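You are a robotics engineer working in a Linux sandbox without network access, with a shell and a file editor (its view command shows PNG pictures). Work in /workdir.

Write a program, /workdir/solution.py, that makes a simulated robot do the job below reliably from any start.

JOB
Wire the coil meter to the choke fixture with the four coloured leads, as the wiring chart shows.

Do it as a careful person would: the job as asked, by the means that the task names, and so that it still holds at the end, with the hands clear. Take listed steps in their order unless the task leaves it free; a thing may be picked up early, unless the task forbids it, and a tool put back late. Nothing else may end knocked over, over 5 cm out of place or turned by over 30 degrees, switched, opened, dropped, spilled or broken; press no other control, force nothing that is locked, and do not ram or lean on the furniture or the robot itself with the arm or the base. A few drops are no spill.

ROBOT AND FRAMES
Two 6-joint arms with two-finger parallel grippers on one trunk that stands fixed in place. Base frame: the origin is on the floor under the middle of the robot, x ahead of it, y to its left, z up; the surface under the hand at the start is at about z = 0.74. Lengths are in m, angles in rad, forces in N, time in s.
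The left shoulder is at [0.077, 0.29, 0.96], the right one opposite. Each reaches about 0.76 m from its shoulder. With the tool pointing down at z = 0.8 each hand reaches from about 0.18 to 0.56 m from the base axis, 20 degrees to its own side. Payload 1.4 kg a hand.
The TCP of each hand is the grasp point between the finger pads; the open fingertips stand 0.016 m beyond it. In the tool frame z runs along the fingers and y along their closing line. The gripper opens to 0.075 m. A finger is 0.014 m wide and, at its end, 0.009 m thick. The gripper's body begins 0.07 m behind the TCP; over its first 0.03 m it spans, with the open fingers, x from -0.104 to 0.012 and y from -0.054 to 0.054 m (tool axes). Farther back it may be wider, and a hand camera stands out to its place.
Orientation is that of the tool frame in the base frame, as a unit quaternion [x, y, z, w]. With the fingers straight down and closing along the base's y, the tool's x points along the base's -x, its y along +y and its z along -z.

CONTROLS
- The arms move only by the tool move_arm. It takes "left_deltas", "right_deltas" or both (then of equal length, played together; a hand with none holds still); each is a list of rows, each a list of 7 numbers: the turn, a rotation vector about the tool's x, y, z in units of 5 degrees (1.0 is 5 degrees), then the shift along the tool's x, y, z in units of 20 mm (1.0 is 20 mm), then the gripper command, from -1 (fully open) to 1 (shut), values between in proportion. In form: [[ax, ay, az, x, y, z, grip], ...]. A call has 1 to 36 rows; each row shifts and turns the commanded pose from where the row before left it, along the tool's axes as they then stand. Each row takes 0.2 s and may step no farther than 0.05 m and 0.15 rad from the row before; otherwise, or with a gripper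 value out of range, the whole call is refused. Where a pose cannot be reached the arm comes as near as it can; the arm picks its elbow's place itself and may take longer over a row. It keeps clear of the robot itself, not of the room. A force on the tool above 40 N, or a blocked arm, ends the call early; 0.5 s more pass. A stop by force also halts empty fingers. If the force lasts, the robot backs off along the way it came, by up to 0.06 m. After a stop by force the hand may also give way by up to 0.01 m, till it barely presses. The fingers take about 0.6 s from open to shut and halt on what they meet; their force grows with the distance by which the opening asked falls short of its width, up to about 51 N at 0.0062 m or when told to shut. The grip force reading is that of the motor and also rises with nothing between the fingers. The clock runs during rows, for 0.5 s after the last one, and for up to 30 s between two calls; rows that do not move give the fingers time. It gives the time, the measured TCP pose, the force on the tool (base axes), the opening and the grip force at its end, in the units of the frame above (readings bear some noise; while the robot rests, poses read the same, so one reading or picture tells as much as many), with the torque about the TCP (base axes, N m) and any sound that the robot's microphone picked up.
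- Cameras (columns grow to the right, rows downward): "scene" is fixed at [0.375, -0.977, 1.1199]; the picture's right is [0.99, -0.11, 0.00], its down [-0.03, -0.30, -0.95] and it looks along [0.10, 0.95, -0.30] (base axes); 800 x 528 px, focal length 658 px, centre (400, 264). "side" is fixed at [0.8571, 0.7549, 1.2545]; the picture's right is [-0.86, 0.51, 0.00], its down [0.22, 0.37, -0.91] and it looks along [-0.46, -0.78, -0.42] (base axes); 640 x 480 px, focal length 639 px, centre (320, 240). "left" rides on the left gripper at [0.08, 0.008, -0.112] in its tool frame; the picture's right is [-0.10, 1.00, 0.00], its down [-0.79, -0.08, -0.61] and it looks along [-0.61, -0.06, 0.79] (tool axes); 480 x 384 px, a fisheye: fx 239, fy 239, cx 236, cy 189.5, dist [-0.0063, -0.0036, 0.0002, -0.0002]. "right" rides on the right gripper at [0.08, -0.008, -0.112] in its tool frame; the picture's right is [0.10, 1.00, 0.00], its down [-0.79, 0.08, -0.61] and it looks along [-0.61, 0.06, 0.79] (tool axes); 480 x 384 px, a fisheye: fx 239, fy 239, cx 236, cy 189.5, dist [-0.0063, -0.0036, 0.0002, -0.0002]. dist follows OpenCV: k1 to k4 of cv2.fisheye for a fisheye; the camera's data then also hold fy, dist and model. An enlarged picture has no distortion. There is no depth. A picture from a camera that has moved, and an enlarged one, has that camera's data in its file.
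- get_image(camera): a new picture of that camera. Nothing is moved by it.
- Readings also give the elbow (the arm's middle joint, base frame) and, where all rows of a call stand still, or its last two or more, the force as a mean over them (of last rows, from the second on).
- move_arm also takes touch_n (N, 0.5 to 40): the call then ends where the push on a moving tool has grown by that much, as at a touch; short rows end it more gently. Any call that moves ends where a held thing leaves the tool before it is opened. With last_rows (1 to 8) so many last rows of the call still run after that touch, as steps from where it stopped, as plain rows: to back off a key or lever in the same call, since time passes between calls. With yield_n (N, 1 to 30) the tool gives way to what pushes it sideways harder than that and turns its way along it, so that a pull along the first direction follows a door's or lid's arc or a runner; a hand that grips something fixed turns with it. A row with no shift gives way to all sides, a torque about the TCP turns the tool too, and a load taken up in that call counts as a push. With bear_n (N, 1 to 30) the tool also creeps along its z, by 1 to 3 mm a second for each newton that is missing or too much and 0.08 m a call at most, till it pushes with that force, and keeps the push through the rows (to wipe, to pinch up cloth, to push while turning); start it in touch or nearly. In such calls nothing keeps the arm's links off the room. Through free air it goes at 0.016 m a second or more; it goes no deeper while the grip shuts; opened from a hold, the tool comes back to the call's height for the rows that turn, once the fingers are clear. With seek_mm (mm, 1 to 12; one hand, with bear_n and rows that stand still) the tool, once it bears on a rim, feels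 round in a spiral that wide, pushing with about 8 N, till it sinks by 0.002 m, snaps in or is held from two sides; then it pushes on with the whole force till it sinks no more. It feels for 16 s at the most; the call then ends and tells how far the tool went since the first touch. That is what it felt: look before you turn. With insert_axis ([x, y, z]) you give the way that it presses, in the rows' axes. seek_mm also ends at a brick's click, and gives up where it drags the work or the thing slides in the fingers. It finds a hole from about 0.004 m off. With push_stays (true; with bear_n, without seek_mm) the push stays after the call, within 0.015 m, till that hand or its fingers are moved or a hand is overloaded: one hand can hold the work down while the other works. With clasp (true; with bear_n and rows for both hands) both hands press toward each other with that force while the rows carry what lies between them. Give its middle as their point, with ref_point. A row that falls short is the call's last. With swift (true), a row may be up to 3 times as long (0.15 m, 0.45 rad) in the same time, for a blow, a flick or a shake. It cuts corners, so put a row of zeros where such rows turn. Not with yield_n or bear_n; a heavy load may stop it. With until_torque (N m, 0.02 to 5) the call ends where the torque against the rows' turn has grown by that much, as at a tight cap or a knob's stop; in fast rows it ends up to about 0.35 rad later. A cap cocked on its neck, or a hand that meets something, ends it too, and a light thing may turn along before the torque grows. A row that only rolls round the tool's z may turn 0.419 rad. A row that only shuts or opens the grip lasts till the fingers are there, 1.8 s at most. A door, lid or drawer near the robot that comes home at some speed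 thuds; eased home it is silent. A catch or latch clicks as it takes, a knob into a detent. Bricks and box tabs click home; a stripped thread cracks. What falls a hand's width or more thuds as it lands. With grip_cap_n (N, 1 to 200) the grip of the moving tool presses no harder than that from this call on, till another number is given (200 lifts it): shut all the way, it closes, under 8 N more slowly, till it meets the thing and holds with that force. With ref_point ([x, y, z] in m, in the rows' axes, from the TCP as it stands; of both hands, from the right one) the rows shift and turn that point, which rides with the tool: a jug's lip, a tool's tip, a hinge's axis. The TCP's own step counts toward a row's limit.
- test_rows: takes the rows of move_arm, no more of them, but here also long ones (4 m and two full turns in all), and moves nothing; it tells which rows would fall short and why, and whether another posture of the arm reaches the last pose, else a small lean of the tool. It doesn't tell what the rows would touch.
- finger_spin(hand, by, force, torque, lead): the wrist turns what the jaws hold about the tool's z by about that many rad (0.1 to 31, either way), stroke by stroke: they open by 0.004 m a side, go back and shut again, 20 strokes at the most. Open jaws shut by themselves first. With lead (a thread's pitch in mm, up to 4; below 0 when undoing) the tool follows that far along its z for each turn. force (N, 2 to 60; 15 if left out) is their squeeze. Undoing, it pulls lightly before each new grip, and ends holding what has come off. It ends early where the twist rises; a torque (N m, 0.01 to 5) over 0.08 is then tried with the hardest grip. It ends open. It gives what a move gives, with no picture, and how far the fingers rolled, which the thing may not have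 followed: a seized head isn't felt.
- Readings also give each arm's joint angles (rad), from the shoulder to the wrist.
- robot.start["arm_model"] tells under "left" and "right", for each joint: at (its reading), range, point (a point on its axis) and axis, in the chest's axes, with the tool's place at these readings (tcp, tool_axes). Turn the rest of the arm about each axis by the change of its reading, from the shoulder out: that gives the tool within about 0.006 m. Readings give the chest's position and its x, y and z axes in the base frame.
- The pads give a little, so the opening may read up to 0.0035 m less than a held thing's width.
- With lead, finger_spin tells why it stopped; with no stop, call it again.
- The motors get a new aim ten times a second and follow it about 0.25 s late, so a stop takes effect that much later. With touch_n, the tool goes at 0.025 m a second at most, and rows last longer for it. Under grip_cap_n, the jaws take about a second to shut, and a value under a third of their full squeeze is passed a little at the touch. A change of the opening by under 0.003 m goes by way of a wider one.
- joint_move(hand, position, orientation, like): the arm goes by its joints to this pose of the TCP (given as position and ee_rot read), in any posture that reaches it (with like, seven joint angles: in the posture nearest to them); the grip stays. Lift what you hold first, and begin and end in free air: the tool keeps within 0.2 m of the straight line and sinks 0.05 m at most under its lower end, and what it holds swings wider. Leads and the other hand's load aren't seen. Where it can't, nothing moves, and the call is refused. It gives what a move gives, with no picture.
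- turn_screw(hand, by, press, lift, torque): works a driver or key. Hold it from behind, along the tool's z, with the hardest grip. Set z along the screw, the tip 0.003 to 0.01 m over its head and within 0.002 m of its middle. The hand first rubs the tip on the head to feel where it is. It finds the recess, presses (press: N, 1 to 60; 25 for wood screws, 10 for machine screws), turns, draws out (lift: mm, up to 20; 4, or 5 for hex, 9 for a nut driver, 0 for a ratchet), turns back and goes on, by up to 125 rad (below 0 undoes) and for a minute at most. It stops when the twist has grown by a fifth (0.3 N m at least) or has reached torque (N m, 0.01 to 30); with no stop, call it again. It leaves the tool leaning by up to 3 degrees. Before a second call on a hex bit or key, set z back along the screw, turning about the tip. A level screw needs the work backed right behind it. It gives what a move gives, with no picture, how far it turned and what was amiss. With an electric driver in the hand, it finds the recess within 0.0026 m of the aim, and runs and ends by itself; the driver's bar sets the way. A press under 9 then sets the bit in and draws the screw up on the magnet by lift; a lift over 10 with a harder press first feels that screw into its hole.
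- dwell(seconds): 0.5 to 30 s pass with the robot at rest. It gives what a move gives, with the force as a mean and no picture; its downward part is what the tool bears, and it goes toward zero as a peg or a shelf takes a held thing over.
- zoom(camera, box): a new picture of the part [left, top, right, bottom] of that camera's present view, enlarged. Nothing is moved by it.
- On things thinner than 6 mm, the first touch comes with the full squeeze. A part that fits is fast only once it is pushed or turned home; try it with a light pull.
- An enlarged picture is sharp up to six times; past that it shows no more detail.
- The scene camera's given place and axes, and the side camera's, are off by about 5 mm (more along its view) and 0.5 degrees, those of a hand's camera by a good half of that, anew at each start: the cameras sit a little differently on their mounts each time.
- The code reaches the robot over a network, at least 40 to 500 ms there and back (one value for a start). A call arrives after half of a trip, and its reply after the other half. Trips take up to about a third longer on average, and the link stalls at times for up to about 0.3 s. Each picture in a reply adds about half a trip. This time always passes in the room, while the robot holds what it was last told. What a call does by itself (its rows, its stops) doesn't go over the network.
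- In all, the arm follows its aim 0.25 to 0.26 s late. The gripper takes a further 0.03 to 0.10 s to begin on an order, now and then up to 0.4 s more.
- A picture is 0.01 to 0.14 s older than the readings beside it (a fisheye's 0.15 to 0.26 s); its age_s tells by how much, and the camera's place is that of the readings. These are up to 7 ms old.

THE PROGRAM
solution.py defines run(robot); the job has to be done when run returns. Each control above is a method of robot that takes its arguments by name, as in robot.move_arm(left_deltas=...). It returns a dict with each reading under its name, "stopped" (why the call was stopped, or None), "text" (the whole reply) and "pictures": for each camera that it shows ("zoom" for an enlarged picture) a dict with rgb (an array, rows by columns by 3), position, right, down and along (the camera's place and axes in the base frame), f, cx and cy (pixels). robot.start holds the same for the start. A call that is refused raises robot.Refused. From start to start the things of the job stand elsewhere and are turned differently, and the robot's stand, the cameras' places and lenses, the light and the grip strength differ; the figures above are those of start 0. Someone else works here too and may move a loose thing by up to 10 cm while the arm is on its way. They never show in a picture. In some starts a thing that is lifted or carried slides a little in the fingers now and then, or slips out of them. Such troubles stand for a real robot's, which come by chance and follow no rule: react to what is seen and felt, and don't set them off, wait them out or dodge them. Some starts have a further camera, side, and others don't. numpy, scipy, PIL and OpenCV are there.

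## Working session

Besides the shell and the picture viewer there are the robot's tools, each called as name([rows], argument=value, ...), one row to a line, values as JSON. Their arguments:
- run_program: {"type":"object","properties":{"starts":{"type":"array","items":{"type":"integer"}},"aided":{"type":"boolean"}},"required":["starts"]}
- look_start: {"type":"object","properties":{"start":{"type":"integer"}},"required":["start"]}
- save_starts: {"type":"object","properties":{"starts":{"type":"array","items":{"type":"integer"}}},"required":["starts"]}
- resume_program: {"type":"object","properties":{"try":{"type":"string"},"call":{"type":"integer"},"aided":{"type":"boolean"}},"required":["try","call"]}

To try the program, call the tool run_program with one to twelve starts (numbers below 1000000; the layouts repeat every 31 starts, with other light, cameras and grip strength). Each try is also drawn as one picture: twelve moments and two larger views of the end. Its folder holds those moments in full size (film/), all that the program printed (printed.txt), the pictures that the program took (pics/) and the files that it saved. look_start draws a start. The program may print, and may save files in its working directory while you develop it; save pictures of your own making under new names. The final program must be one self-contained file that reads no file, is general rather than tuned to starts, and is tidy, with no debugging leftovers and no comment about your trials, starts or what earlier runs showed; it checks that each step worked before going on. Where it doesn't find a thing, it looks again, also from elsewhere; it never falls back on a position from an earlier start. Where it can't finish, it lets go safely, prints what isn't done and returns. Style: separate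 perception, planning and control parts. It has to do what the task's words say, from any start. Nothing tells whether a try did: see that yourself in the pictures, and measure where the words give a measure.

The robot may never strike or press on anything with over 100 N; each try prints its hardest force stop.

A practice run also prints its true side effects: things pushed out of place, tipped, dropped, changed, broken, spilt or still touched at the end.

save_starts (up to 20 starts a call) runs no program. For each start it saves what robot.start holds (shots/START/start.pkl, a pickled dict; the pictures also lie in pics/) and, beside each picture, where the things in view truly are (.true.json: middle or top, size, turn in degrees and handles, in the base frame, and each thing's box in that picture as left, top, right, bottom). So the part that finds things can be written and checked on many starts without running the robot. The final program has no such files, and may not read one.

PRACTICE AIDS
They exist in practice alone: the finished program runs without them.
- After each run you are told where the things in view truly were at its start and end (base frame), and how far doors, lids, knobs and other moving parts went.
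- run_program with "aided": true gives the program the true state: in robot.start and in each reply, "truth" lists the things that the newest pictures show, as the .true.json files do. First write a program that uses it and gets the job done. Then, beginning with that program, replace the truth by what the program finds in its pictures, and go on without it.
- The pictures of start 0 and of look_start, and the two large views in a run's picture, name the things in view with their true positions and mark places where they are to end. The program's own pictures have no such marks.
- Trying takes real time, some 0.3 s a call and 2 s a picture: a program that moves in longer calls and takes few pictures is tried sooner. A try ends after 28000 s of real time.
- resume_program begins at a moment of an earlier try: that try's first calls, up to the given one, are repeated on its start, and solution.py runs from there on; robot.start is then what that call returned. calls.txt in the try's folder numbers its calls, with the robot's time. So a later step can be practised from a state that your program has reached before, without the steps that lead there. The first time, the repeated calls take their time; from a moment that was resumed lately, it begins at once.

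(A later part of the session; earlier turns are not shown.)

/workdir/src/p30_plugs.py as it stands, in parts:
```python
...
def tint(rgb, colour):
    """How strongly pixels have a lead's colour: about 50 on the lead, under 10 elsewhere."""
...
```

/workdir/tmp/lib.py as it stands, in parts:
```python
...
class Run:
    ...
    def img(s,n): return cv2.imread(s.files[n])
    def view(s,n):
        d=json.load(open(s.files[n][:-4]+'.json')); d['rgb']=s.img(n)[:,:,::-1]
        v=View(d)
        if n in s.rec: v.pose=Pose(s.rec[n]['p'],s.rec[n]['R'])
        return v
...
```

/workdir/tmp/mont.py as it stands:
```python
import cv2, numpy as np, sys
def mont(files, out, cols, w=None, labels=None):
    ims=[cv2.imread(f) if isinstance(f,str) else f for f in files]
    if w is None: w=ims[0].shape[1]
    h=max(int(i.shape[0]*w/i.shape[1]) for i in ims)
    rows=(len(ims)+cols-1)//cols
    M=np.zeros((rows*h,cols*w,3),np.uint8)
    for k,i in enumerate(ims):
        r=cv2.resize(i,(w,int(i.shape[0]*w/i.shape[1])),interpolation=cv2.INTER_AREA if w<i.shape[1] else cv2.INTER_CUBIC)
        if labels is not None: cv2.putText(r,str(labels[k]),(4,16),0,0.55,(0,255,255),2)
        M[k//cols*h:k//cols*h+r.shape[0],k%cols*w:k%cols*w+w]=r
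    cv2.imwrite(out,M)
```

```bash
cd /workdir; cat src/p60_hand.py src/p90_dev.py; cat tmp/build.py tmp/lib.py tmp/exp2.py
```

```text
# ======================================================================
# Control: one hand
# ======================================================================

class Hand(Arm):
    """An arm with its gripper and camera; it makes up for the sag and friction of its joints."""

    PLAY = 1e-3 * np.array([2, 3, 3, 4, 3, 3])
    WIDE = 0.075

    def __init__(self, robot, side, estimate):
        start = robot.start
        chest = Pose(start["chest position"], nearest_rotation(np.transpose(start["chest axes"])))
        super().__init__(side, Chain(start["arm_model"][side], chest), estimate)
        self.robot = robot
        self.read(start)
        estimate.add_arm(side, self.chain, self.reading)
        self.aim, self.sag, self.sense = self.reading, np.zeros(6), np.zeros(6)
        self.opening = self.WIDE
        self.lens = View(start["pictures"][side])
        self.mount = self.pose.inverse() @ self.lens.pose

    def read(self, reply):
        axes = Rotation.from_quat(reply[self.side + "_ee_rot"]).as_matrix()
        self.reading = self.chain.angles(Pose(reply[self.side + "_position"], axes))
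        self.width = reply[self.side + "_grip_width"]
        self.force = np.array(reply[self.side + "_force"])

    @property
    def angles(self):
        return self.reading + self.offsets

    @property
    def pose(self):
        return self.chain.pose(self.angles)

    @property
    def holds_plug(self):
        return self.opening == 0 and 1.3 * PLUG_RADIUS < self.width < 2.1 * PLUG_RADIUS

    def look(self, point=None, span=None):
        """A picture from this hand, or an enlarged one of the span around a point."""
        self.lens.pose = self.pose @ self.mount
        if point is None:
            picture = self.robot.get_image(camera=self.side)["pictures"][self.side]
        else:
            picture = enlarged(self.robot, self.side, self.lens, self.lens.project(point),
                               span * self.lens.scale_at(point))
        view = View(picture)
        view.pose = self.lens.pose
        record(self, view)  # DEV
        return view

    def in_tool_frame(self, view):
        view = copy.copy(view)
        view.pose = self.mount
        return view

    def rows(self, aims, pace):
        """Rows that lead the commanded pose through these joint angles, easing in and out."""
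        way = [self.aim]
        for aim in aims:
            way += list(np.linspace(way[-1], aim, 2 + int(np.abs(aim - way[-1]).max() / 0.1))[1:])
        poses = [self.chain.pose(q) for q in way]
        effort = np.cumsum([0] + [max(np.divide(a.gap(b), (0.04, 0.12))) / pace + 1e-6
                                  for a, b in itertools.pairwise(poses)])
        steps = np.array([0.35])
        while steps.sum() < effort[-1]:
            ramp = 0.35 * np.arange(1, len(steps) + 2)
            steps = np.minimum(np.minimum(ramp, ramp[::-1]), 1)
        marks = np.cumsum(steps) / steps.sum() * effort[-1]
        stations = np.transpose([np.interp(marks, effort, joint) for joint in np.transpose(way)])
        poses = [poses[0]] + [self.chain.pose(q) for q in stations]
        return [self.row(a.inverse() @ b) for a, b in itertools.pairwise(poses)]

    def row(self, step=Pose(np.zeros(3))):
        return [*map(float, np.degrees(rotation_vector(step.R)) / 5), *map(float, step.p / 0.02),
                float(1 - 2 * self.opening / self.WIDE)]

    def play(self, rows):
        """Play rows; False if they were cut short, which also resets the commanded pose."""
        for first in range(0, len(rows), 36):
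            reply = self.robot.move_arm(**{self.side + "_deltas": rows[first:first + 36]})
            self.read(reply)
            note("play", self.side, len(rows), self.pose.p, "lag", (self.aim - self.reading) * 1e3, "F", reply[self.side + "_force"], "w", self.width, odd(reply))  # DEV
            if reply["stopped"] or "out of reach" in reply["text"]:
                self.aim = self.reading + self.sag
                return False
        return True

    def aims(self, path):
        """What to command for a path of true joint angles."""
        aims = []
        for before, q in itertools.pairwise([self.angles, *path]):
            self.sense = np.where(np.abs(q - before) > 0.0012, np.sign(q - before), self.sense)
            aims.append(q - self.offsets + self.sag + self.PLAY * self.sense)
        return aims

    def send(self, *legs, pace=1.0):
        """Play lists of commanded joint angles, with a short rest after each."""
        rows = []
        for leg in legs:
            leg = np.clip(leg, self.chain.limits[:, 0] + 0.005, self.chain.limits[:, 1] - 0.005)
            rows += self.rows(leg, pace) + [self.row()]
            self.aim = leg[-1]
        return self.play(rows)

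    def follow(self, path, pace=1.0):
        """Move through free air, and learn from it how far the joints sag here."""
        arrived = self.send(self.aims(path), pace=pace)
        self.sag = np.clip(self.aim - self.reading - self.PLAY * self.sense, -0.08, 0.08)
        return arrived

    def glide(self, *goals, pace=0.6):
        """Move in straight lines through some poses."""
        return self.follow([q for a, b in itertools.pairwise([self.pose, *goals])
                            for q in self.line(a, b)], pace)

    def touch_down(self, goal):
        """Lower the hand a little past a pose, and on until it rests lightly on something."""
        for depth in (0.002, 0.006, 0.01):
            self.send(self.aims(self.line(self.pose, goal.shifted(-depth * UP))), pace=0.3)
            if self.pose.p[2] > goal.p[2] - depth + 0.001 and self.force[2] > 1.5:
                return True
        return False

    def press(self, point, stages, rest):
        """Push a point down in stages of (depth, force), then ease off at the depth rest."""
        poses = [self.pose.shifted(-depth * UP) for depth, _ in stages]
        path = [self.nearest(pose, 0) for pose in poses]
        pushing = [aim + loaded(self, q, point - depth * UP, -force * UP)
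                   for aim, q, (depth, force) in zip(self.aims(path), path, stages)]
        eased = self.aims([self.nearest(self.pose.shifted(-rest * UP), 0)])
        return self.send(pushing, pushing[-1:], eased, pace=0.25)

    def set_opening(self, opening):
        self.opening = opening
        self.play([self.row()])


def enlarged(robot, camera, lens, middle, size):
    """The picture of a square of a camera's view, kept within that view."""
    size = int(np.clip(size, 80, min(lens.size) - 2))
    left, top = (int(v) for v in np.clip(middle - size / 2, 0, lens.size - size))
    return robot.zoom(camera=camera, box=[left, top, left + size, top + size])["pictures"]["zoom"]


import time, pickle, sys
np.set_printoptions(precision=3, suppress=True, linewidth=250)
DEVSTATE = {"calls": 0, "truth": [], "log": None, "clock": 0}


def _short(x):
    if isinstance(x, (float, np.floating)):
        return f"{x:.3f}" if abs(x) < 2 else f"{x:.1f}"
    if isinstance(x, np.ndarray):
        return "[" + " ".join(f"{v:.3f}" if np.abs(x).max() < 1.3 else f"{v:.1f}" for v in x.ravel()) + "]"
    if isinstance(x, (list, tuple)):
        return "(" + " ".join(map(_short, x)) + ")"
    return str(x)


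def note(*a):
    if DEVSTATE["log"] is None:
        DEVSTATE["log"] = open("log.txt", "w")
    print(f"#{DEVSTATE['calls']} {DEVSTATE['clock']:.0f}s", *map(_short, a), file=DEVSTATE["log"], flush=True)


def odd(reply):
    return [l for l in reply["text"].split("\n") if not l.startswith(("left_", "right_", "chest", "clock", "left joints", "right joints", "truth"))] or ""


def truth(colour):
    return [(np.array(t["centre"]), t.get("yaw"), t.get("tilt")) for t in DEVSTATE["truth"] if t["name"] == colour + " plug"]


def record(hand, view):
    with open("views.pkl", "ab") as f:
        pickle.dump(dict(call=DEVSTATE["calls"], side=hand.side, p=view.pose.p, R=view.pose.R, reading=hand.reading, state=hand.estimate.state.copy(),
                         mount=(hand.mount.p, hand.mount.R), width=hand.width, truth=DEVSTATE["truth"]), f)


class Recorder:
    def __init__(self, robot):
        self._robot, self.start, self.Refused = robot, robot.start, robot.Refused

    def __getattr__(self, name):
        def call(**kw):
            reply = getattr(self._robot, name)(**kw)
            DEVSTATE["calls"] += 1
            if DEVSTATE["calls"] == 520:
                raise CannotFinish("dev limit")
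            DEVSTATE["clock"] = reply.get("clock", DEVSTATE["clock"])
            if reply.get("pictures") and "truth" in reply:
                DEVSTATE["truth"] = reply["truth"]
            return reply
        return call
import glob,sys,re
final='final' in sys.argv
s=''.join(open(f).read() for f in sorted(glob.glob('/workdir/src/p[0-8]*.py' if final else '/workdir/src/p*.py')))
if final: s=''.join(l for l in s.splitlines(True) if not l.rstrip().endswith('# DEV'))
compile(s,'solution.py','exec')
open('/workdir/solution.py','w').write(s); print(len(s.splitlines()),'lines')
import sys,pickle,json,time,glob,os
sys.path.insert(0,'/workdir/tmp')
exec(''.join(open(f).read() for f in sorted(glob.glob('/workdir/src/p[0-8]*.py'))))
np.set_printoptions(precision=3,suppress=True,linewidth=200)
from mont import mont
def start(st): return pickle.load(open(f'/workdir/shots/{st}/start.pkl','rb'))
def things(st):
    T={}
    for f in glob.glob(f'/workdir/shots/{st}/pics/*.true.json'):
        for t in json.load(open(f))['things']: T[(t['name'],tuple(t['centre']))]=t
    return list(T.values())
def true_box(T,kind):
    m=[t for t in T if kind.name in t['name']]
    if not m: return None
    m=m[0]; az=np.radians(m['yaw']+90); c=np.array(m['centre'])-0.035*bearing(az); c[2]=kind.top
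    return Pose(c,rotation(az*UP))
def dots(v,px,col=(255,0,255),im=None,k=1):
    if im is None: im=cv2.resize(v.rgb.clip(0,255).astype(np.uint8)[:,:,::-1].copy(),None,fx=k,fy=k,interpolation=cv2.INTER_CUBIC)
    for p in (np.asarray(px).reshape(-1,2)+.5)*k-.5:
        if np.abs(p).max()<1e4: cv2.circle(im,tuple(np.round(p*16).astype(int).tolist()),14,col,-1,cv2.LINE_AA,4)
    return im
def note(*a): print(*[round(x,3) if isinstance(x,float) else x for x in a])
class Run:
    def __init__(s,name):
        s.dir=glob.glob(f'/workdir/runs/*{name}')[0] if not os.path.isdir(f'/workdir/runs/{name}') else f'/workdir/runs/{name}'
        calls=[int(l.split()[0]) for l in open(s.dir+'/calls.txt') if l.split()[-1] in ('zoom','get_image')]
        files=sorted([f for f in glob.glob(s.dir+'/pics/*.png') if not os.path.basename(f).startswith('000')],key=lambda f:int(os.path.basename(f).split('_')[0]))
        s.files=dict(zip(calls,files)); s.rec={}
        with open(s.dir+'/views.pkl','rb') as f:
            while True:
                try: r=pickle.load(f)
                except EOFError: break
                s.rec[r['call']]=r
        s.log=open(s.dir+'/log.txt').read().split('\n')
    def img(s,n): return cv2.imread(s.files[n])
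    def view(s,n):
        d=json.load(open(s.files[n][:-4]+'.json')); d['rgb']=s.img(n)[:,:,::-1]
        v=View(d)
        if n in s.rec: v.pose=Pose(s.rec[n]['p'],s.rec[n]['R'])
        return v
    def tool(s,n): r=s.rec[n]; return Pose(r['p'],r['R'])@Pose(*r['mount']).inverse()
    def show(s,ns,out='a.png',cols=4,scale=1.0):
        T=[]
        for n in ns:
            n=min((k for k in s.files if k>=n),default=max(s.files)); im=s.img(n); cv2.putText(im,str(n),(5,25),0,.9,(255,0,255),2); T.append(cv2.resize(im,None,fx=scale,fy=scale,interpolation=cv2.INTER_AREA))
        mont(T,'/workdir/tmp/'+out,cols)

ELEV = np.radians(50)
def run(robot):
    robot = Recorder(robot)
    cell = Cell(robot)
    cell.survey()
    w = Wiring(cell)
    def state(colour):
        robot.get_image(camera="scene")
        return [(t["name"], np.array(t["centre"]), t.get("yaw"), t.get("tilt")) for t in DEVSTATE["truth"] if "fixture" in t["name"] or t["name"] == colour + " plug"]
    for colour, hand, sign in (("red", cell.hands[1], -1),):
        plugs = cell.locate_plugs(colour)
        room = cell.room()
        plugs.sort(key=lambda p: -sign * p.p[1])
        picks = [Pick(hand, p, g, None) for p in plugs for g in [Grip(np.radians(t), False) for t in (24, 12, 0, -12)] if can_take(hand, room, p, g, 0.002)]
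        if not picks:
            continue
        held = w.take(picks[0], colour)
        if held is None:
            continue
        other = [p for p in plugs if p is not picks[0].plug][0]
        hand.glide(hand.pose.shifted(0.012 * UP))
        start = hand.pose
        note("PULL0", picks[0].grip, state(colour))
        box = cell.estimate.box(FIXTURE)
        corner = box.apply([BOX_FRONT, sign * BOX_HALF, BENCH - FIXTURE.top])
        goal = None
        for az in np.radians([-120, -110, -100, -130]):
            d = bearing(az) * np.cos(ELEV) + UP * np.sin(ELEV)
            place = corner + 0.5 * d
            for pitch in np.radians(np.arange(50, -40, -10)):
                plug = lying_plug(place, az)
                plug = plug.turned(rotation(np.cross(bearing(az), UP) * pitch), place)
                if hand.reaches(plug @ held.inverse()):
                    goal = plug @ held.inverse()
                    break
            if goal is not None:
                break
        note("PULL goal", goal.p, az * 57.3, pitch * 57.3)
        for k in range(1, 15):
            want = start.towards(goal, k / 14)
            ok = hand.send(hand.aims([hand.nearest(want)]), pace=0.4)
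            lag = (hand.chain.pose(hand.aim).p - hand.chain.pose(hand.reading).p)
            note("PULL", k, ok, hand.pose.p, lag * 1e3, hand.force, state(colour) if k % 2 == 0 else "")
            if not ok or not hand.holds_plug or np.linalg.norm(lag) > 0.1:
                break
        hand.look()
        spot = lying_plug([0.33, corner[1] + sign * 0.15, BENCH + 0.012], np.pi) @ held.inverse()
        hand.send(hand.aims(hand.line(hand.pose, spot)), pace=0.6)
        hand.set_opening(0.03)
        hand.glide(hand.pose.shifted(0.04 * UP))
    for hand in list(cell.unparked):
        cell.park(hand)
```

```bash
cd /workdir; cat src/p70_job.py
```

```text
# ======================================================================
# Control: the job
# ======================================================================

Bench = namedtuple("Bench", "front right left")


class CannotFinish(Exception):
    """Something that the job needs was not found."""


class Cell:
    """What is known about the bench, and the moves and looks that keep it up to date."""

    def __init__(self, robot):
        self.robot = robot
        self.estimate = Estimate()
        self.hands = [Hand(robot, side, self.estimate) for side in ("left", "right")]
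        self.unparked = set(self.hands)
        self.wiring = self.bench = None
        self.lying = {colour: [] for colour in COLOURS}
        self.standing = {}

    def socket(self, colour, kind, box=None):
        return (box or self.estimate.box(kind)).apply(socket_place(self.wiring[colour][kind]))

    def room(self, without=None):
        return Room({kind: self.estimate.box(kind) for kind in self.estimate.found},
                    [upright_plug(self.socket(*end), 0, 0) for end in self.standing if end != without],
                    [plug for plugs in self.lying.values() for plug in plugs])

    def hands_near(self, point):
        return sorted(self.hands, key=lambda hand: np.linalg.norm(hand.chain.points[0] - point))

    def travel(self, hand, goal, *onward):
        """Bring a hand to a pose over all that is in the way, with the other hand parked."""
        for other in self.unparked - {hand}:
            self.park(other)
        self.unparked.add(hand)
        return self.cross(hand, goal, *onward)

    def cross(self, hand, goal, *onward):
        for _ in range(2):
            far = np.linalg.norm((goal.p - hand.pose.p)[:2]) > 0.16
            path = hand.route(self.room(), hand.pose, goal, max(hand.opening, hand.width),
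                              BENCH + (0.15 if far else 0.03))
            path += [q for a, b in itertools.pairwise([goal, *onward]) for q in hand.line(a, b)]
            if hand.follow(path, 0.8 if hand.holds_plug else 1.0):
                return True
        return False

    def park(self, hand):
        shoulder = hand.chain.points[0]
        outward = np.sign(shoulder[1]) * np.radians(50)
        place = shoulder * [1, 1, 0] + 0.26 * bearing(outward) + (BENCH + 0.25) * UP
        self.cross(hand, Pose(place, tool_axes(outward, 0.15)))
        self.unparked.discard(hand)

    def go_to_see(self, hand, target, distance, **wishes):
        pose = hand.viewpoint(self.room(), np.array(target), distance, **wishes)
        note("go_to_see", hand.side, target, pose and pose.p)  # DEV
        return pose is not None and self.travel(hand, pose)

    def take_in(self, hand, kind, sighting):
        """Learn from a sighting of a box; gives that box's pose as seen, or None."""
        if sighting is None or sighting.met < 100:
            note("no sighting", kind.name, sighting and sighting.met)  # DEV
            return None
        seen = hand.pose.inverse() @ sighting.pose
        if not self.estimate.observe(hand.side, hand.chain, hand.reading, kind,
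                                     sighting._replace(pose=seen)):
            return None
        return hand.pose @ seen

    def measure(self, hand, kind):
        """Measure a box from where a hand is; if it is not where expected, search the view."""
        def closely(guess):
            view = hand.look(guess.p, 0.25)
            return self.take_in(hand, kind, measure_box(view, kind, guess, 0.04)) is not None

        if kind in self.estimate.found and closely(self.estimate.box(kind)):
            return True
        rough = find_box(hand.look(), kind)
        return rough is not None and closely(rough.pose)

    def locate_box(self, kind, hands):
        """Look for a box, where it was last seen first and then all over the bench."""
        places = [self.estimate.box(kind).p] if kind in self.estimate.found else []
        places += [(x, y, kind.top) for x in (0.45, 0.55, 0.35) for y in (0, 0.2, -0.2)]
        for place, hand in itertools.product(places, hands):
            if self.go_to_see(hand, place, 0.28, tilts=(25, 35, 15)) and self.measure(hand, kind):
                return
        raise CannotFinish(f"the {kind.name} was not found")

    def locate_camera(self, hand):
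        place = locate_camera(hand.in_tool_frame(hand.look(hand.pose.p, 0.16)), hand.width)
        note("camera", hand.side, hand.mount.p * 1e3, place is not None and place * 1e3)  # DEV
        if place is not None:
            hand.mount.p = place
        return place is not None

    def chart_views(self):
        """Pictures that may show the chart: from the fixed cameras, then from the hands."""
        def with_closer(camera, view):
            yield view
            extent = chart_extent(view)
            if extent is not None:
                closer = View(enlarged(self.robot, camera, view, *extent))
                closer.pose = view.pose
                yield closer

        for camera in ("scene", "side"):
            if camera in self.robot.start["pictures"]:
                yield from with_closer(camera, View(self.robot.start["pictures"][camera]))
        behind = self.estimate.box(FIXTURE).p * [0, 1, 0] + [self.estimate.box(METER).p[0] + 0.27, 0, 0]
        for aside, distance in itertools.product((-0.08, 0.12, -0.28, 0.32), (0.48, 0.56)):
            target = behind + [0, aside, BENCH + 0.12]
            hand = self.hands_near(target)[0]
            if self.go_to_see(hand, target, distance, tilts=(52, 45, 60)):
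                yield from with_closer(hand.side, hand.look())

    def remember(self, colour, plugs):
        """Put plugs just seen in the place of those known before."""
        others = [old for old in self.lying[colour]
                  if all(np.linalg.norm(old.p - new.p) > 0.02 for new in plugs)]
        self.lying[colour] = (plugs + others)[:sum((colour, kind) not in self.standing for kind in KINDS)]

    def notice_plugs(self, view):
        for colour in COLOURS:
            found = loose_plugs(view, colour, self.room(), 0.85)
            self.remember(colour, found)
            note("noticed", colour, [(plug.p, heading(plug.R[:, 2]) * 57.3) for plug in found]) if found else 0  # DEV

    def side_places(self):
        """Where to look for leads: beside and between the boxes, nearer and farther."""
        middle = np.mean([self.estimate.box(kind).p for kind in KINDS], axis=0) * [1, 1, 0]
        return [middle + [x, y, BENCH] for x in (-0.08, -0.17, 0.03) for y in (0.38, -0.38, 0)]

    def locate_plugs(self, colour):
        """The loose plugs of a lead, looked for where last seen first and then all over."""
        places = [(middle_of(plug), 0.22) for plug in self.lying[colour]]
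        places += [(place, 0.33) for place in self.side_places()]
        for place, distance in places:
            hand = next((h for h in self.hands_near(place) if self.go_to_see(h, place, distance)), None)
            if hand is None:
                continue
            view = hand.look()
            self.notice_plugs(view)
            plugs = self.measure_plugs(hand, colour, loose_plugs(view, colour, self.room(), 0.6))
            if plugs:
                self.remember(colour, plugs)
                return plugs
        return []

    def measure_plugs(self, hand, colour, guesses):
        """Those of the guesses that a closer picture bears out, measured in it."""
        plugs, view = [], None
        for guess in guesses[:3]:
            if view is None or not view.shows(view.project(middle_of(guess)), 70):
                view = hand.look(middle_of(guess), 0.15)
            plug = track_plug(view, colour, guess, 0.012)
            if plug is not None and all(np.linalg.norm(plug.p - other.p) > 0.008 for other in plugs):
                plugs.append(plug)
            if len(plugs) + sum(end[0] == colour for end in self.standing) == len(KINDS):
                break
        return plugs

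    def survey(self):
        """Find the boxes, calibrate both hands on them, read the chart and find the leads."""
        for hand, kind in zip(self.hands, KINDS):
            self.locate_camera(hand)
            self.measure(hand, kind)
        self.unparked.clear()
        for kind in KINDS:
            if kind not in self.estimate.found:
                self.unparked.update(self.hands)
                self.locate_box(kind, self.hands)
        meter = self.estimate.box(METER).p
        self.bench = Bench(meter[0] - 0.215, meter[1] - 0.55, meter[1] + 0.4)
        self.unparked.update(self.hands)
        for hand, place, kinds in zip(self.hands, self.side_places(), (KINDS[::-1], KINDS)):
            for kind in kinds:
                if self.go_to_see(hand, self.estimate.box(kind).p, 0.24, tilts=(30, 40, 20)):
                    self.measure(hand, kind)
            if self.go_to_see(hand, place, 0.34):
                self.notice_plugs(hand.look())
        self.wiring = next(filter(None, map(read_chart, self.chart_views())), None)
        if self.wiring is None:
            raise CannotFinish("the wiring chart could not be read")
        note("wiring", {c: [k.sockets[i] for k, i in e.items()] for c, e in self.wiring.items()})  # DEV


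class Wiring:
    """The steps of the job."""

    def __init__(self, cell):
        self.cell = cell

    def take(self, pick, colour):
        """Grip a lying plug, guided by the camera; gives its pose in the hand, or None."""
        cell, hand, plug = self.cell, pick.arm, pick.plug
        cell.lying[colour] = [other for other in cell.lying[colour] if other is not plug]
        room = cell.room()
        beside = room.distances(plug.apply([[0, 0, -0.008], [0, 0, -0.028]]), room.lying).min()
        hand.opening = float(np.clip(beside + 0.004, 0.018, 0.03))
        cell.travel(hand, grip_pose(plug, pick.grip, 0.04))
        resting = False
        for _ in range(7):
            seen = track_plug(hand.look(middle_of(plug), 0.075), colour, plug, 0.018)
            if seen is None or not can_take(hand, room, seen, pick.grip, -0.002):
                break
            plug, pose = seen, hand.pose
            goal = grip_pose(plug, pick.grip)
            above, aside, along = np.abs(plug.local(pose.p) - plug.local(goal.p))
            note("take", resting, along * 1e3, aside * 1e3, above * 1e3, pose.gap(goal)[1] * 57.3, plug.p)  # DEV
            lined_up = aside < 0.35 * (hand.opening - 2 * PLUG_RADIUS) and pose.gap(goal)[1] < 0.08
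            if resting and lined_up and aside < 0.003 and along < 0.004:
                hand.set_opening(0)
                if hand.holds_plug:
                    return centred(pose.inverse() @ plug)
                hand.set_opening(PASSING_OPENING)
                break
            resting = not resting and lined_up and above < 0.025 and hand.touch_down(goal)
            if resting:
                rise = hand.pose.p[2] - goal.p[2]
                resting = rise < 0.007
                plug = plug.shifted(resting * rise * UP)
            else:
                hand.glide(goal.shifted(0.016 * UP))
        cell.remember(colour, [plug])
        hand.glide(hand.pose.shifted(0.03 * UP))
        return None

    def lay_down(self, hand, colour, held, spot):
        """Lay a held plug on a spot, coming from behind so that its cable trails."""
        tool = spot @ held.inverse()
        self.cell.travel(hand, tool.shifted(0.035 * UP - 0.012 * spot.R[:, 2]), tool.shifted(0.008 * UP))
        if hand.holds_plug:
            hand.touch_down(tool)
        hand.set_opening(0.024)
        hand.glide(hand.pose.shifted(0.03 * UP))
        self.cell.remember(colour, [spot])

    def put_back(self, hand, colour, kind, held):
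        """Lay down a plug that could not be plugged in."""
        cell, room = self.cell, self.cell.room()
        hand.glide(hand.pose.shifted(0.03 * UP))
        near = lying_plug(hand.pose.p, np.pi)
        spots = laying_spots(room, near, hand.pose.p, self.mate(colour, kind), cell.bench)
        spot = next((s for s in spots if can_take(hand, room, s, PLUGGING_GRIP, 0.005)), None)
        if spot is not None and hand.holds_plug:
            self.lay_down(hand, colour, held, spot)
        else:
            hand.set_opening(PASSING_OPENING)

    def mate(self, colour, kind):
        """Where the other end of a lead is plugged in, if it is."""
        other = next(other for other in KINDS if other is not kind)
        return self.cell.socket(colour, other) if (colour, other) in self.cell.standing else None

    def look_at_socket(self, hand, colour, kind, by_labels=False):
        """A close view of a socket, and where that socket is in it (None if the box is not there)."""
        cell = self.cell
        box, socket = cell.estimate.box(kind), cell.socket(colour, kind)
        plate = socket + box.R @ [BOX_FRONT, 0, -kind.plate]
        view = hand.look(0.42 * (plate + hand.pose.p) + 0.16 * box.p, 0.15)
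        sighting = (measure_box(view, kind, box, 0.03) if by_labels
                    else fit_box(view, kind, align_box(view, kind, box, 0.008)))
        box = cell.take_in(hand, kind, sighting)
        view.pose = hand.pose @ hand.mount
        return view, None if box is None else cell.socket(colour, kind, box)

    def stand(self, hand, colour, kind, held):
        """Push a held plug into its socket until it stands there; gives the azimuth, or None."""
        cell = self.cell
        for _ in range(2):
            azimuth = plugging_azimuth(hand, cell.room(), cell.estimate.box(kind),
                                       cell.socket(colour, kind), held)
            if azimuth is None:
                return None
            over = upright_plug(cell.socket(colour, kind), azimuth, PIN_LENGTH + 0.04)
            if not cell.travel(hand, over @ held.inverse()) or not hand.holds_plug:
                return None
            view, socket = self.look_at_socket(hand, colour, kind, by_labels=True)
            if socket is not None:
                break
            cell.locate_box(kind, [hand])
        else:
            return None
        leads = iter((-0.001, -0.005, 0.003, -0.009, 0.007))
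        lead, pressed = next(leads), False
        for _ in range(24):
            held = self.check_held(hand, view, colour, held)
            if held is None or socket is None:
                return None
            tip = tip_of(hand.pose @ held)
            height = tip[2] - socket[2]
            miss = np.linalg.norm((tip - socket - lead * bearing(azimuth))[:2])
            note("stand", colour, kind.name, "tip", (tip - socket) @ rotation(azimuth * UP) * 1e3, "lean", (hand.pose @ held).R[:2, 2] * 57.3, truth(colour))  # DEV
            if height < -0.007:
                return azimuth
            if pressed and height > -0.003:
                lead, pressed = next(leads, None), False
                if lead is None:
                    return None
                hand.glide(hand.pose.shifted(0.005 * UP))
            elif height < -0.003 or (height < 0.006 and miss < 0.0013):
                depth = height + PIN_LENGTH - FIRST_STOP
                stages = [(height + 0.002, 0), (height + 0.005, 1.5), (depth, 3.5), (depth + 0.002, STAND_FORCE)]
                hand.press(tip, [stage for stage in stages if stage[0] > 0], depth)
                pressed = True
            else:
                gap = PIN_LENGTH + (0.012 if height > 0.025 else 0.003)
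                hand.glide(upright_plug(socket + lead * bearing(azimuth), azimuth, gap) @ held.inverse())
            view, socket = self.look_at_socket(hand, colour, kind)
        return None

    def check_held(self, hand, view, colour, held):
        """The held plug's pose as it is now; None if it is gone or no longer fit to plug in."""
        seen = find_held_plug(hand.in_tool_frame(view), colour, held) if hand.holds_plug else None
        if seen is None:
            return None
        shift, swing = held.gap(seen)
        if shift < 0.003 and swing < 0.1:
            return Pose(held.apply(held.local(seen.p) * [0, 1, 1]), held.R)
        return seen if swing < 0.15 else None

    def press_home(self, hand, colour, kind, azimuth):
        """Grip a standing plug steeply and press it until it snaps in; gives its gap or None."""
        cell, end = self.cell, (colour, kind)
        socket, forces = cell.socket(*end), iter((HOME_FORCE, 1.3 * HOME_FORCE, 1.6 * HOME_FORCE))
        gap, moves = FIRST_STOP, 0
        while moves < 8:
            goal = homing_pose(hand, cell.room(end), socket, azimuth)
            if goal is None:
                break
            miss = goal.local(hand.pose.p)
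            note("home", colour, kind.name, gap * 1e3, miss * 1e3, truth(colour))  # DEV
            if moves == 0 or abs(miss[1]) > 0.0015 or np.linalg.norm(miss) > 0.004:
                hand.glide(goal)
                moves += 1
            else:
                force = next(forces, None)
                if force is None:
                    break
                hand.set_opening(0)
                if hand.holds_plug:
                    hand.press(socket, [(0.5 * gap, 0.5 * force), (gap, force)], gap)
                hand.set_opening(PASSING_OPENING)
            view, socket = self.look_at_socket(hand, colour, kind)
            gap = None if socket is None else standing_gap(view, colour, socket)
            if gap is None or gap < SEATED_GAP:
                break
        hand.glide(hand.pose.shifted(0.015 * UP - 0.035 * bearing(azimuth)))
        return gap

    def connect(self, colour, kind):
        """Plug a loose end of a lead into its socket on a box."""
        cell = self.cell
        for _ in range(8):
            plugs = cell.locate_plugs(colour)
            pick = plan_pick(cell.hands, cell.room(), plugs, cell.estimate.box(kind),
                             cell.socket(colour, kind), self.mate(colour, kind), cell.bench)
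            note("PICK", colour, kind.name, pick and (pick.arm.side, pick.plug.p, pick.grip, pick.spot and (pick.spot.p, heading(pick.spot.R[:, 2]) * 57.3)), truth(colour))  # DEV
            if pick is None:
                return
            hand, held = pick.arm, self.take(pick, colour)
            if held is None:
                continue
            if pick.spot is not None:
                self.lay_down(hand, colour, held, pick.spot)
                continue
            azimuth = self.stand(hand, colour, kind, held)
            if azimuth is None:
                self.put_back(hand, colour, kind, held)
                continue
            hand.set_opening(PASSING_OPENING)
            gap = self.press_home(hand, colour, kind, azimuth)
            note("DONE", colour, kind.name, gap, truth(colour))  # DEV
            if gap is not None:
                cell.standing[colour, kind] = gap
                return

    def order(self):
        """The ends to plug in: outer leads first, and each lead into the nearer box first."""
        cell = self.cell
        middle = np.mean([cell.estimate.box(kind).p[1] for kind in KINDS])
        side = {colour: np.mean([plug.p[1] for plug in cell.lying[colour]] or [middle])
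                for colour in COLOURS}
        return [(colour, kind) for colour in sorted(COLOURS, key=lambda c: -abs(side[c] - middle))
                for kind in sorted(KINDS, key=lambda k: abs(cell.estimate.box(k).p[1] - side[colour]))]


def run(robot):
    robot = Recorder(robot)  # DEV
    cell = Cell(robot)
    try:
        cell.survey()
        wiring = Wiring(cell)
        for colour, kind in wiring.order():
            wiring.connect(colour, kind)
    except CannotFinish as trouble:
        print("Not done:", trouble)
    for hand in list(cell.unparked):
        cell.park(hand)
    print("gaps", {(c, k.name): round(g * 1e3, 1) for (c, k), g in cell.standing.items()}, "cpu", time.process_time())  # DEV
```

```bash
cd /workdir/runs; ls; for s in 24 9; do echo == $s; grep -v observe 015_start$s/log.txt | tail -22 | cut -c1-260; cat 015_start$s/printed.txt | tail -5; done
```

```text
003_start0
004_start0
004_start2
004_start21
005_start10
005_start2
005_start27
006_start2
007_start2
008_start2
009_start2
010_start2
011_start2
012_start1
012_start2
013_start1
013_start10
013_start18
013_start2
014_start14
014_start18
014_start24
014_start3
015_start14
015_start20
015_start24
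015_start29
015_start4
015_start9
== 24
#17 34s play right 12 [0.460 -0.027 0.883] lag [-2.6 1.9 5.7 -5.2 0.4 1.4] F (1.500 1.400 1.200) w 0.075 
#18 34s go_to_see right [0.424 -0.281 0.740] [0.365 -0.282 0.945]
#19 38s play right 11 [0.365 -0.283 0.944] lag [1.5 -4.2 2.5 8.0 -1.4 0.8] F (1.500 0.000 1.200) w 0.075 
#20 38s noticed red (([0.315 -0.099 0.746] -172.5) ([0.311 -0.057 0.746] -172.5))
#20 38s noticed green (([0.337 -0.230 0.746] -142.5) ([0.313 -0.194 0.746] -142.5))
#21 38s wiring {'red': ['A', '2'], 'yellow': ['B', '1'], 'blue': ['D', '4'], 'green': ['E', '5']}
#21 38s go_to_see right [0.330 -0.097 0.746] [0.326 -0.098 0.845]
#22 43s play right 10 [0.326 -0.098 0.847] lag [4.9 4.4 8.5 -8.3 6.3 4.2] F (0.200 0.200 1.100) w 0.075 
#23 43s noticed red (([0.307 -0.049 0.746] -172.5) ([0.312 -0.092 0.746] -172.5))
#23 43s noticed green (([0.310 -0.186 0.746] -142.5) ([0.335 -0.221 0.746] -142.5))
#24 43s track red 0.988 [-0.089 0.872 0.138] [0.307 -0.048 0.747] -173.4 0.528
#24 43s track red 0.988 [-0.513 0.809 0.141] [0.311 -0.091 0.747] -173.4 0.539
#25 46s play right 7 [0.319 -0.089 0.797] lag [2.1 2.1 10.7 -7.9 3.6 1.8] F (-1.100 0.100 0.500) w 0.030 
#26 46s track red 0.930 [-1.9 0.3 -0.3] [0.309 -0.090 0.746] -173.8 -1.073
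#26 46s take False 2.1 0.388 39.8 0.392 [0.309 -0.090 0.746]
#27 48s play right 4 [0.316 -0.091 0.773] lag [3.5 5.3 2.4 -2.0 4.6 3.8] F (0.100 -0.300 0.200) w 0.030 
#28 48s track red 0.895 [-0.382 -0.539 -0.295] [0.309 -0.091 0.746] -173.7 -1.126
#28 48s take False 0.702 0.765 15.5 0.065 [0.309 -0.091 0.746]
#29 51s play right 5 [0.317 -0.090 0.756] lag [3.1 7.0 3.1 -4.5 4.4 2.3] F (-0.700 -1.100 2.3) w 0.030 
#30 52s play right 2 [0.317 -0.090 0.756] lag [-1.2 20.0 4.9 -18.8 -1.9 -2.6] F (-1.100 -0.900 6.0) w 0.030 
#32 54s play right 5 [0.316 -0.091 0.783] lag [4.8 -10.6 -0.8 3.0 8.9 3.2] F (-0.700 -1.500 -0.600) w 0.030 
#33 58s play right 19 [0.226 -0.499 0.989] lag [-2.7 -0.5 -15.5 14.2 -4.6 0.0] F (0.500 0.100 -1.200) w 0.030 
== 9
#18 30s go_to_see right [0.353 -0.471 0.740] [0.296 -0.456 0.945]
#19 33s play right 11 [0.293 -0.453 0.943] lag [-6.9 1.7 -5.3 1.2 -7.4 -6.8] F (-0.500 1.300 -1.400) w 0.075 
#20 33s noticed red (([0.296 -0.395 0.746] -150.0) ([0.276 -0.356 0.746] -150.0))
#20 33s noticed green (([0.357 -0.513 0.746] 172.5) ([0.361 -0.469 0.746] 172.5))
#20 33s wiring {'red': ['A', '2'], 'yellow': ['B', '1'], 'blue': ['D', '4'], 'green': ['E', '5']}
#20 33s go_to_see right [0.309 -0.387 0.746] [0.306 -0.387 0.845]
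#21 37s play right 6 [0.307 -0.388 0.848] lag [4.6 7.6 6.0 -9.5 4.9 2.3] F (-0.500 -0.500 0.600) w 0.075 
#22 37s noticed red (([0.297 -0.391 0.746] -150.0) ([0.277 -0.353 0.746] -150.0))
#22 37s noticed green (([0.359 -0.509 0.746] 172.5))
#23 37s track red 1.000 [0.368 1.265 0.051] [0.297 -0.390 0.747] -152.1 0.195
#23 37s track red 0.988 [-0.371 1.289 0.028] [0.277 -0.351 0.747] -153.0 0.106
#24 41s play right 11 [0.304 -0.386 0.796] lag [-3.9 3.2 4.1 -4.7 -4.4 -3.0] F (-0.100 0.000 1.500) w 0.030 
#25 41s track red 0.953 [-0.9 -1.5 -0.2] [0.296 -0.392 0.746] -152.4 -0.583
#25 41s take False 1.660 1.660 38.7 0.567 [0.296 -0.392 0.746]
#26 43s play right 4 [0.304 -0.388 0.774] lag [-1.7 6.8 1.1 0.7 -0.7 -0.7] F (0.200 -0.700 1.500) w 0.030 
#27 43s track red 0.884 [-1.040 -0.445 -0.174] [0.295 -0.392 0.746] -152.5 -0.665
#27 43s take False 1.565 0.692 16.6 0.440 [0.295 -0.392 0.746]
#28 45s play right 5 [0.302 -0.388 0.755] lag [-1.5 4.0 5.0 -6.9 4.3 2.3] F (-0.900 1.300 3.5) w 0.030 
#29 46s play right 2 [0.302 -0.389 0.755] lag [2.4 20.9 5.0 -20.1 6.9 3.4] F (-2.1 0.300 10.7) w 0.030 
#30 46s track red 0.174 [-13.9 -3.7 0.1] [0.281 -0.396 0.744] -161.6 0.324
#31 48s play right 5 [0.299 -0.388 0.783] lag [-1.3 -7.9 -4.4 3.9 1.8 1.2] F (0.700 -1.400 -0.500) w 0.030 
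#32 52s play right 16 [0.228 -0.499 0.990] lag [-6.0 0.5 -6.2 7.2 3.2 3.8] F (-0.800 -0.100 -0.100) w 0.030 
```

```bash
cd /workdir/runs; for s in 29 4; do echo == $s; grep -v observe 015_start$s/log.txt | tail -18 | cut -c1-260; cat 015_start$s/printed.txt | tail -5; done; cat ../tmp/show.py
```

```text
== 29
#20 35s noticed green (([0.410 -0.408 0.746] 157.5) ([0.394 -0.448 0.746] 157.5))
#20 35s wiring {'red': ['A', '2'], 'yellow': ['B', '1'], 'blue': ['D', '4'], 'green': ['E', '5']}
#20 35s go_to_see right [0.355 -0.183 0.746] [0.352 -0.183 0.845]
#21 40s play right 10 [0.354 -0.181 0.849] lag [-0.9 4.3 6.7 -5.2 3.0 -4.1] F (-0.400 0.400 -0.100) w 0.075 
#22 40s noticed red (([0.342 -0.132 0.746] 180.0) ([0.342 -0.175 0.746] 180.0))
#22 40s noticed green (([0.413 -0.401 0.746] 157.5))
#23 40s track red 0.988 [-0.013 0.001 0.295] [0.342 -0.132 0.747] -179.4 1.126
#23 40s track red 0.988 [-0.173 0.492 0.218] [0.342 -0.175 0.747] -180.0 0.834
#24 43s play right 6 [0.348 -0.176 0.796] lag [2.0 -4.3 4.1 -5.1 6.1 0.0] F (1.400 0.700 -0.400) w 0.030 
#25 43s track red 0.930 [-1.6 1.5 -0.1] [0.340 -0.173 0.746] 179.8 -0.402
#25 43s take False 0.420 2.6 38.6 0.512 [0.340 -0.173 0.746]
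#26 45s play right 4 [0.348 -0.174 0.774] lag [3.6 5.1 2.0 -5.6 7.4 4.1] F (0.400 -0.400 0.900) w 0.030 
#27 45s track red 0.895 [-1.6 -0.0 -0.2] [0.338 -0.173 0.746] -180.0 -0.777
#27 45s take False 1.356 0.614 16.5 0.075 [0.338 -0.173 0.746]
#28 47s play right 5 [0.348 -0.173 0.756] lag [5.9 2.4 8.1 -8.9 7.1 3.2] F (0.000 0.200 0.600) w 0.030 
#29 48s play right 2 [0.347 -0.173 0.754] lag [3.9 14.4 7.6 -20.7 6.4 1.2] F (-0.400 -0.800 4.7) w 0.030 
#31 50s play right 5 [0.346 -0.174 0.783] lag [2.8 -4.3 -5.6 3.8 4.4 3.5] F (1.300 -1.100 -1.400) w 0.030 
#32 54s play right 16 [0.228 -0.499 0.990] lag [-3.1 -1.8 -7.8 7.4 -3.0 -0.7] F (-1.700 0.700 -2.3) w 0.030 
== 4
#18 32s go_to_see right [0.410 -0.436 0.740] [0.352 -0.425 0.945]
#19 36s play right 11 [0.352 -0.421 0.944] lag [-6.8 -0.0 -0.3 0.7 -4.5 -7.8] F (-1.000 0.100 -1.200) w 0.075 
#20 36s noticed red (([0.327 -0.384 0.746] -157.5) ([0.309 -0.344 0.746] -157.5))
#20 36s noticed green (([0.408 -0.538 0.746] -157.5) ([0.394 -0.495 0.746] -157.5))
#20 36s wiring {'red': ['A', '2'], 'yellow': ['B', '1'], 'blue': ['D', '4'], 'green': ['E', '5']}
#20 36s go_to_see right [0.341 -0.378 0.746] [0.337 -0.378 0.845]
#21 40s play right 6 [0.338 -0.379 0.845] lag [1.8 -1.0 5.6 -3.6 4.4 -0.7] F (0.200 0.400 0.700) w 0.075 
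#22 40s noticed red (([0.308 -0.340 0.746] -157.5) ([0.325 -0.380 0.746] -157.5))
#22 40s noticed green (([0.392 -0.493 0.746] -157.5) ([0.408 -0.535 0.746] -157.5))
#23 40s track red 1.000 [-0.512 -0.020 -0.005] [0.308 -0.340 0.746] -157.3 -0.019
#23 40s track red 1.000 [0.414 -0.394 0.061] [0.325 -0.380 0.747] -157.4 0.235
#24 44s play right 8 [0.332 -0.377 0.797] lag [-5.8 -5.9 4.9 -4.2 -6.6 -7.9] F (2.0 -0.800 -0.600) w 0.030 
#25 44s track red 0.953 [-0.403 -0.460 -0.298] [0.325 -0.381 0.746] -157.6 -1.138
#25 44s take False 0.424 0.724 40.0 0.383 [0.325 -0.381 0.746]
#26 46s play right 4 [0.333 -0.377 0.774] lag [-11.6 1.7 2.5 2.9 -11.3 -5.8] F (1.400 -0.600 0.200) w 0.030 
#27 46s track red 0.081 [23.2 13.5 0.0] [0.348 -0.367 0.747] 36.4 0.053
#28 48s play right 4 [0.329 -0.378 0.803] lag [-2.6 -5.4 -3.9 -1.6 -6.9 -4.1] F (0.000 -0.600 -0.500) w 0.030 
#29 51s play right 14 [0.229 -0.498 0.991] lag [-7.8 1.3 -5.2 0.6 1.7 0.1] F (-0.800 0.400 -0.600) w 0.030 
from lib import *
a=sys.argv[2:]; sc=1.0
if '.' in a[-1]: sc=float(a.pop())
Run(sys.argv[1]).show([int(x) for x in a],cols=4 if sc>.7 else 6,scale=sc)
```

```bash
cd /workdir/tmp; python show.py 015_start9 24 25 27 30 0.8; cp a.png b.png; python show.py 015_start4 23 25 27 27 0.8; python -c "
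import cv2,numpy as np
a=cv2.imread('a.png');b=cv2.imread('b.png');w=max(a.shape[1],b.shape[1])
f=lambda x:np.pad(x,((0,0),(0,w-x.shape[1]),(0,0)))
cv2.imwrite('a.png',np.vstack([f(b),f(a)]))"
```

```text
(no output)
```

View /workdir/tmp/a.png

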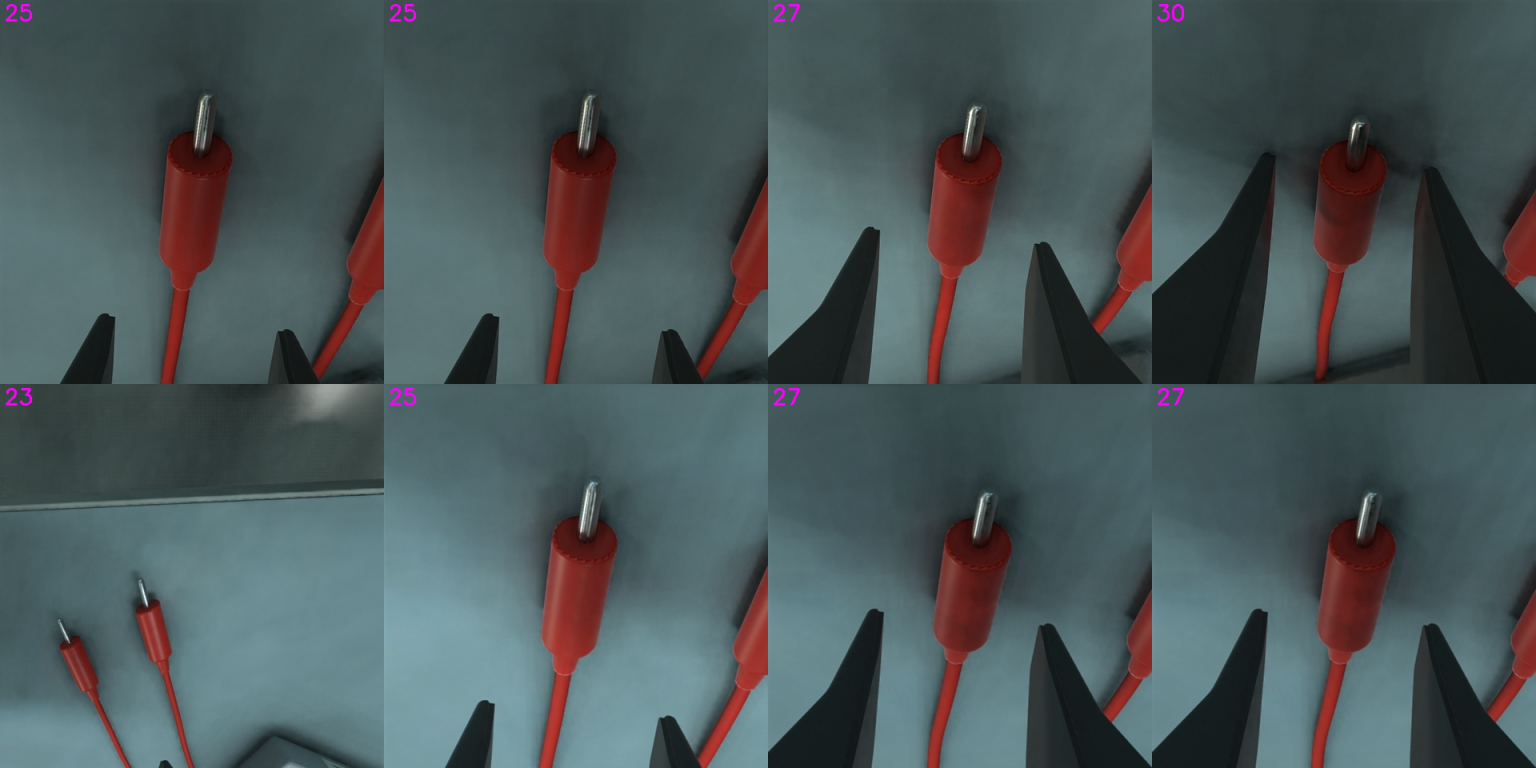

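```bash
cd /workdir/runs; grep -h -E " (stand|held) " 013_start*/log.txt | grep -c stand; for s in 1 2 10 18; do echo == $s; grep -E " stand " 013_start$s/log.txt | awk '{printf "%s:%s-%s ", $1,$4,$5}'; echo; done
```

```text
138
== 1
#49:yellow-meter #51:yellow-meter #53:yellow-meter #55:yellow-meter #57:yellow-meter #59:yellow-meter #61:yellow-meter #63:yellow-meter #65:yellow-meter #67:yellow-meter #69:yellow-meter #71:yellow-meter #73:yellow-meter #75:yellow-meter #77:yellow-meter #79:yellow-meter #81:yellow-meter #83:yellow-meter #381:green-fixture #383:green-fixture #385:green-fixture #387:green-fixture #389:green-fixture #411:green-meter #413:green-meter #415:green-meter #417:green-meter #419:green-meter #421:green-meter 
== 2
#51:green-fixture #73:green-fixture #75:green-fixture #77:green-fixture #79:green-fixture #81:green-fixture #103:green-meter #105:green-meter #107:green-meter #109:green-meter #132:yellow-meter #134:yellow-meter #136:yellow-meter #138:yellow-meter #158:yellow-fixture #160:yellow-fixture #162:yellow-fixture #164:yellow-fixture #312:blue-meter #314:blue-meter #316:blue-meter #318:blue-meter #320:blue-meter #322:blue-meter #341:blue-meter #343:blue-meter #345:blue-meter #347:blue-meter #349:blue-meter #351:blue-meter #353:blue-meter #355:blue-meter #357:blue-meter #359:blue-meter #361:blue-meter #363:blue-meter #365:blue-meter #367:blue-meter #369:blue-meter #371:blue-meter #373:blue-meter #375:blue-meter #377:blue-meter #379:blue-meter #381:blue-meter #383:blue-meter #416:blue-meter 
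== 10
#33:yellow-meter #35:yellow-meter #37:yellow-meter #145:yellow-meter #147:yellow-meter #149:yellow-meter #151:yellow-meter #153:yellow-meter #155:yellow-meter #157:yellow-meter #159:yellow-meter #161:yellow-meter #163:yellow-meter #165:yellow-meter #167:yellow-meter #169:yellow-meter #171:yellow-meter #173:yellow-meter #175:yellow-meter #177:yellow-meter #179:yellow-meter #181:yellow-meter #183:yellow-meter #185:yellow-meter #205:yellow-meter #207:yellow-meter #209:yellow-meter #240:yellow-meter #242:yellow-meter #244:yellow-meter #246:yellow-meter #409:green-fixture #411:green-fixture #431:green-fixture #433:green-fixture #505:green-meter #507:green-meter #509:green-meter #511:green-meter #513:green-meter #515:green-meter #517:green-meter #519:green-meter 
== 18
#33:yellow-meter #35:yellow-meter #37:yellow-meter #39:yellow-meter #61:yellow-fixture #63:yellow-fixture #236:green-fixture #288:green-fixture #332:green-fixture #456:green-meter #458:green-meter #460:green-meter #462:green-meter #464:green-meter #466:green-meter #468:green-meter #470:green-meter #472:green-meter #474:green-meter 
```

```bash
cd /workdir/tmp; cat > t24.py <<'E'
from lib import *
T=[]
for run,n,c in (('013_start2',316,'blue'),('013_start2',349,'blue'),('013_start1',53,'yellow'),('013_start1',413,'green'),('013_start18',460,'green'),('013_start10',149,'yellow'),('013_start18',61,'yellow'),('013_start2',51,'green')):
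    r=Run(run); v=r.view(n); im=r.img(n); t=tint(v.rgb,c)
    T+= [cv2.resize(im,None,fx=.8,fy=.8), cv2.resize(cv2.applyColorMap(np.uint8(np.clip(t*3,0,255)),cv2.COLORMAP_INFERNO),None,fx=.8,fy=.8)]
mont(T,'a.png',4)
E
python t24.py
```

```text
(no output)
```

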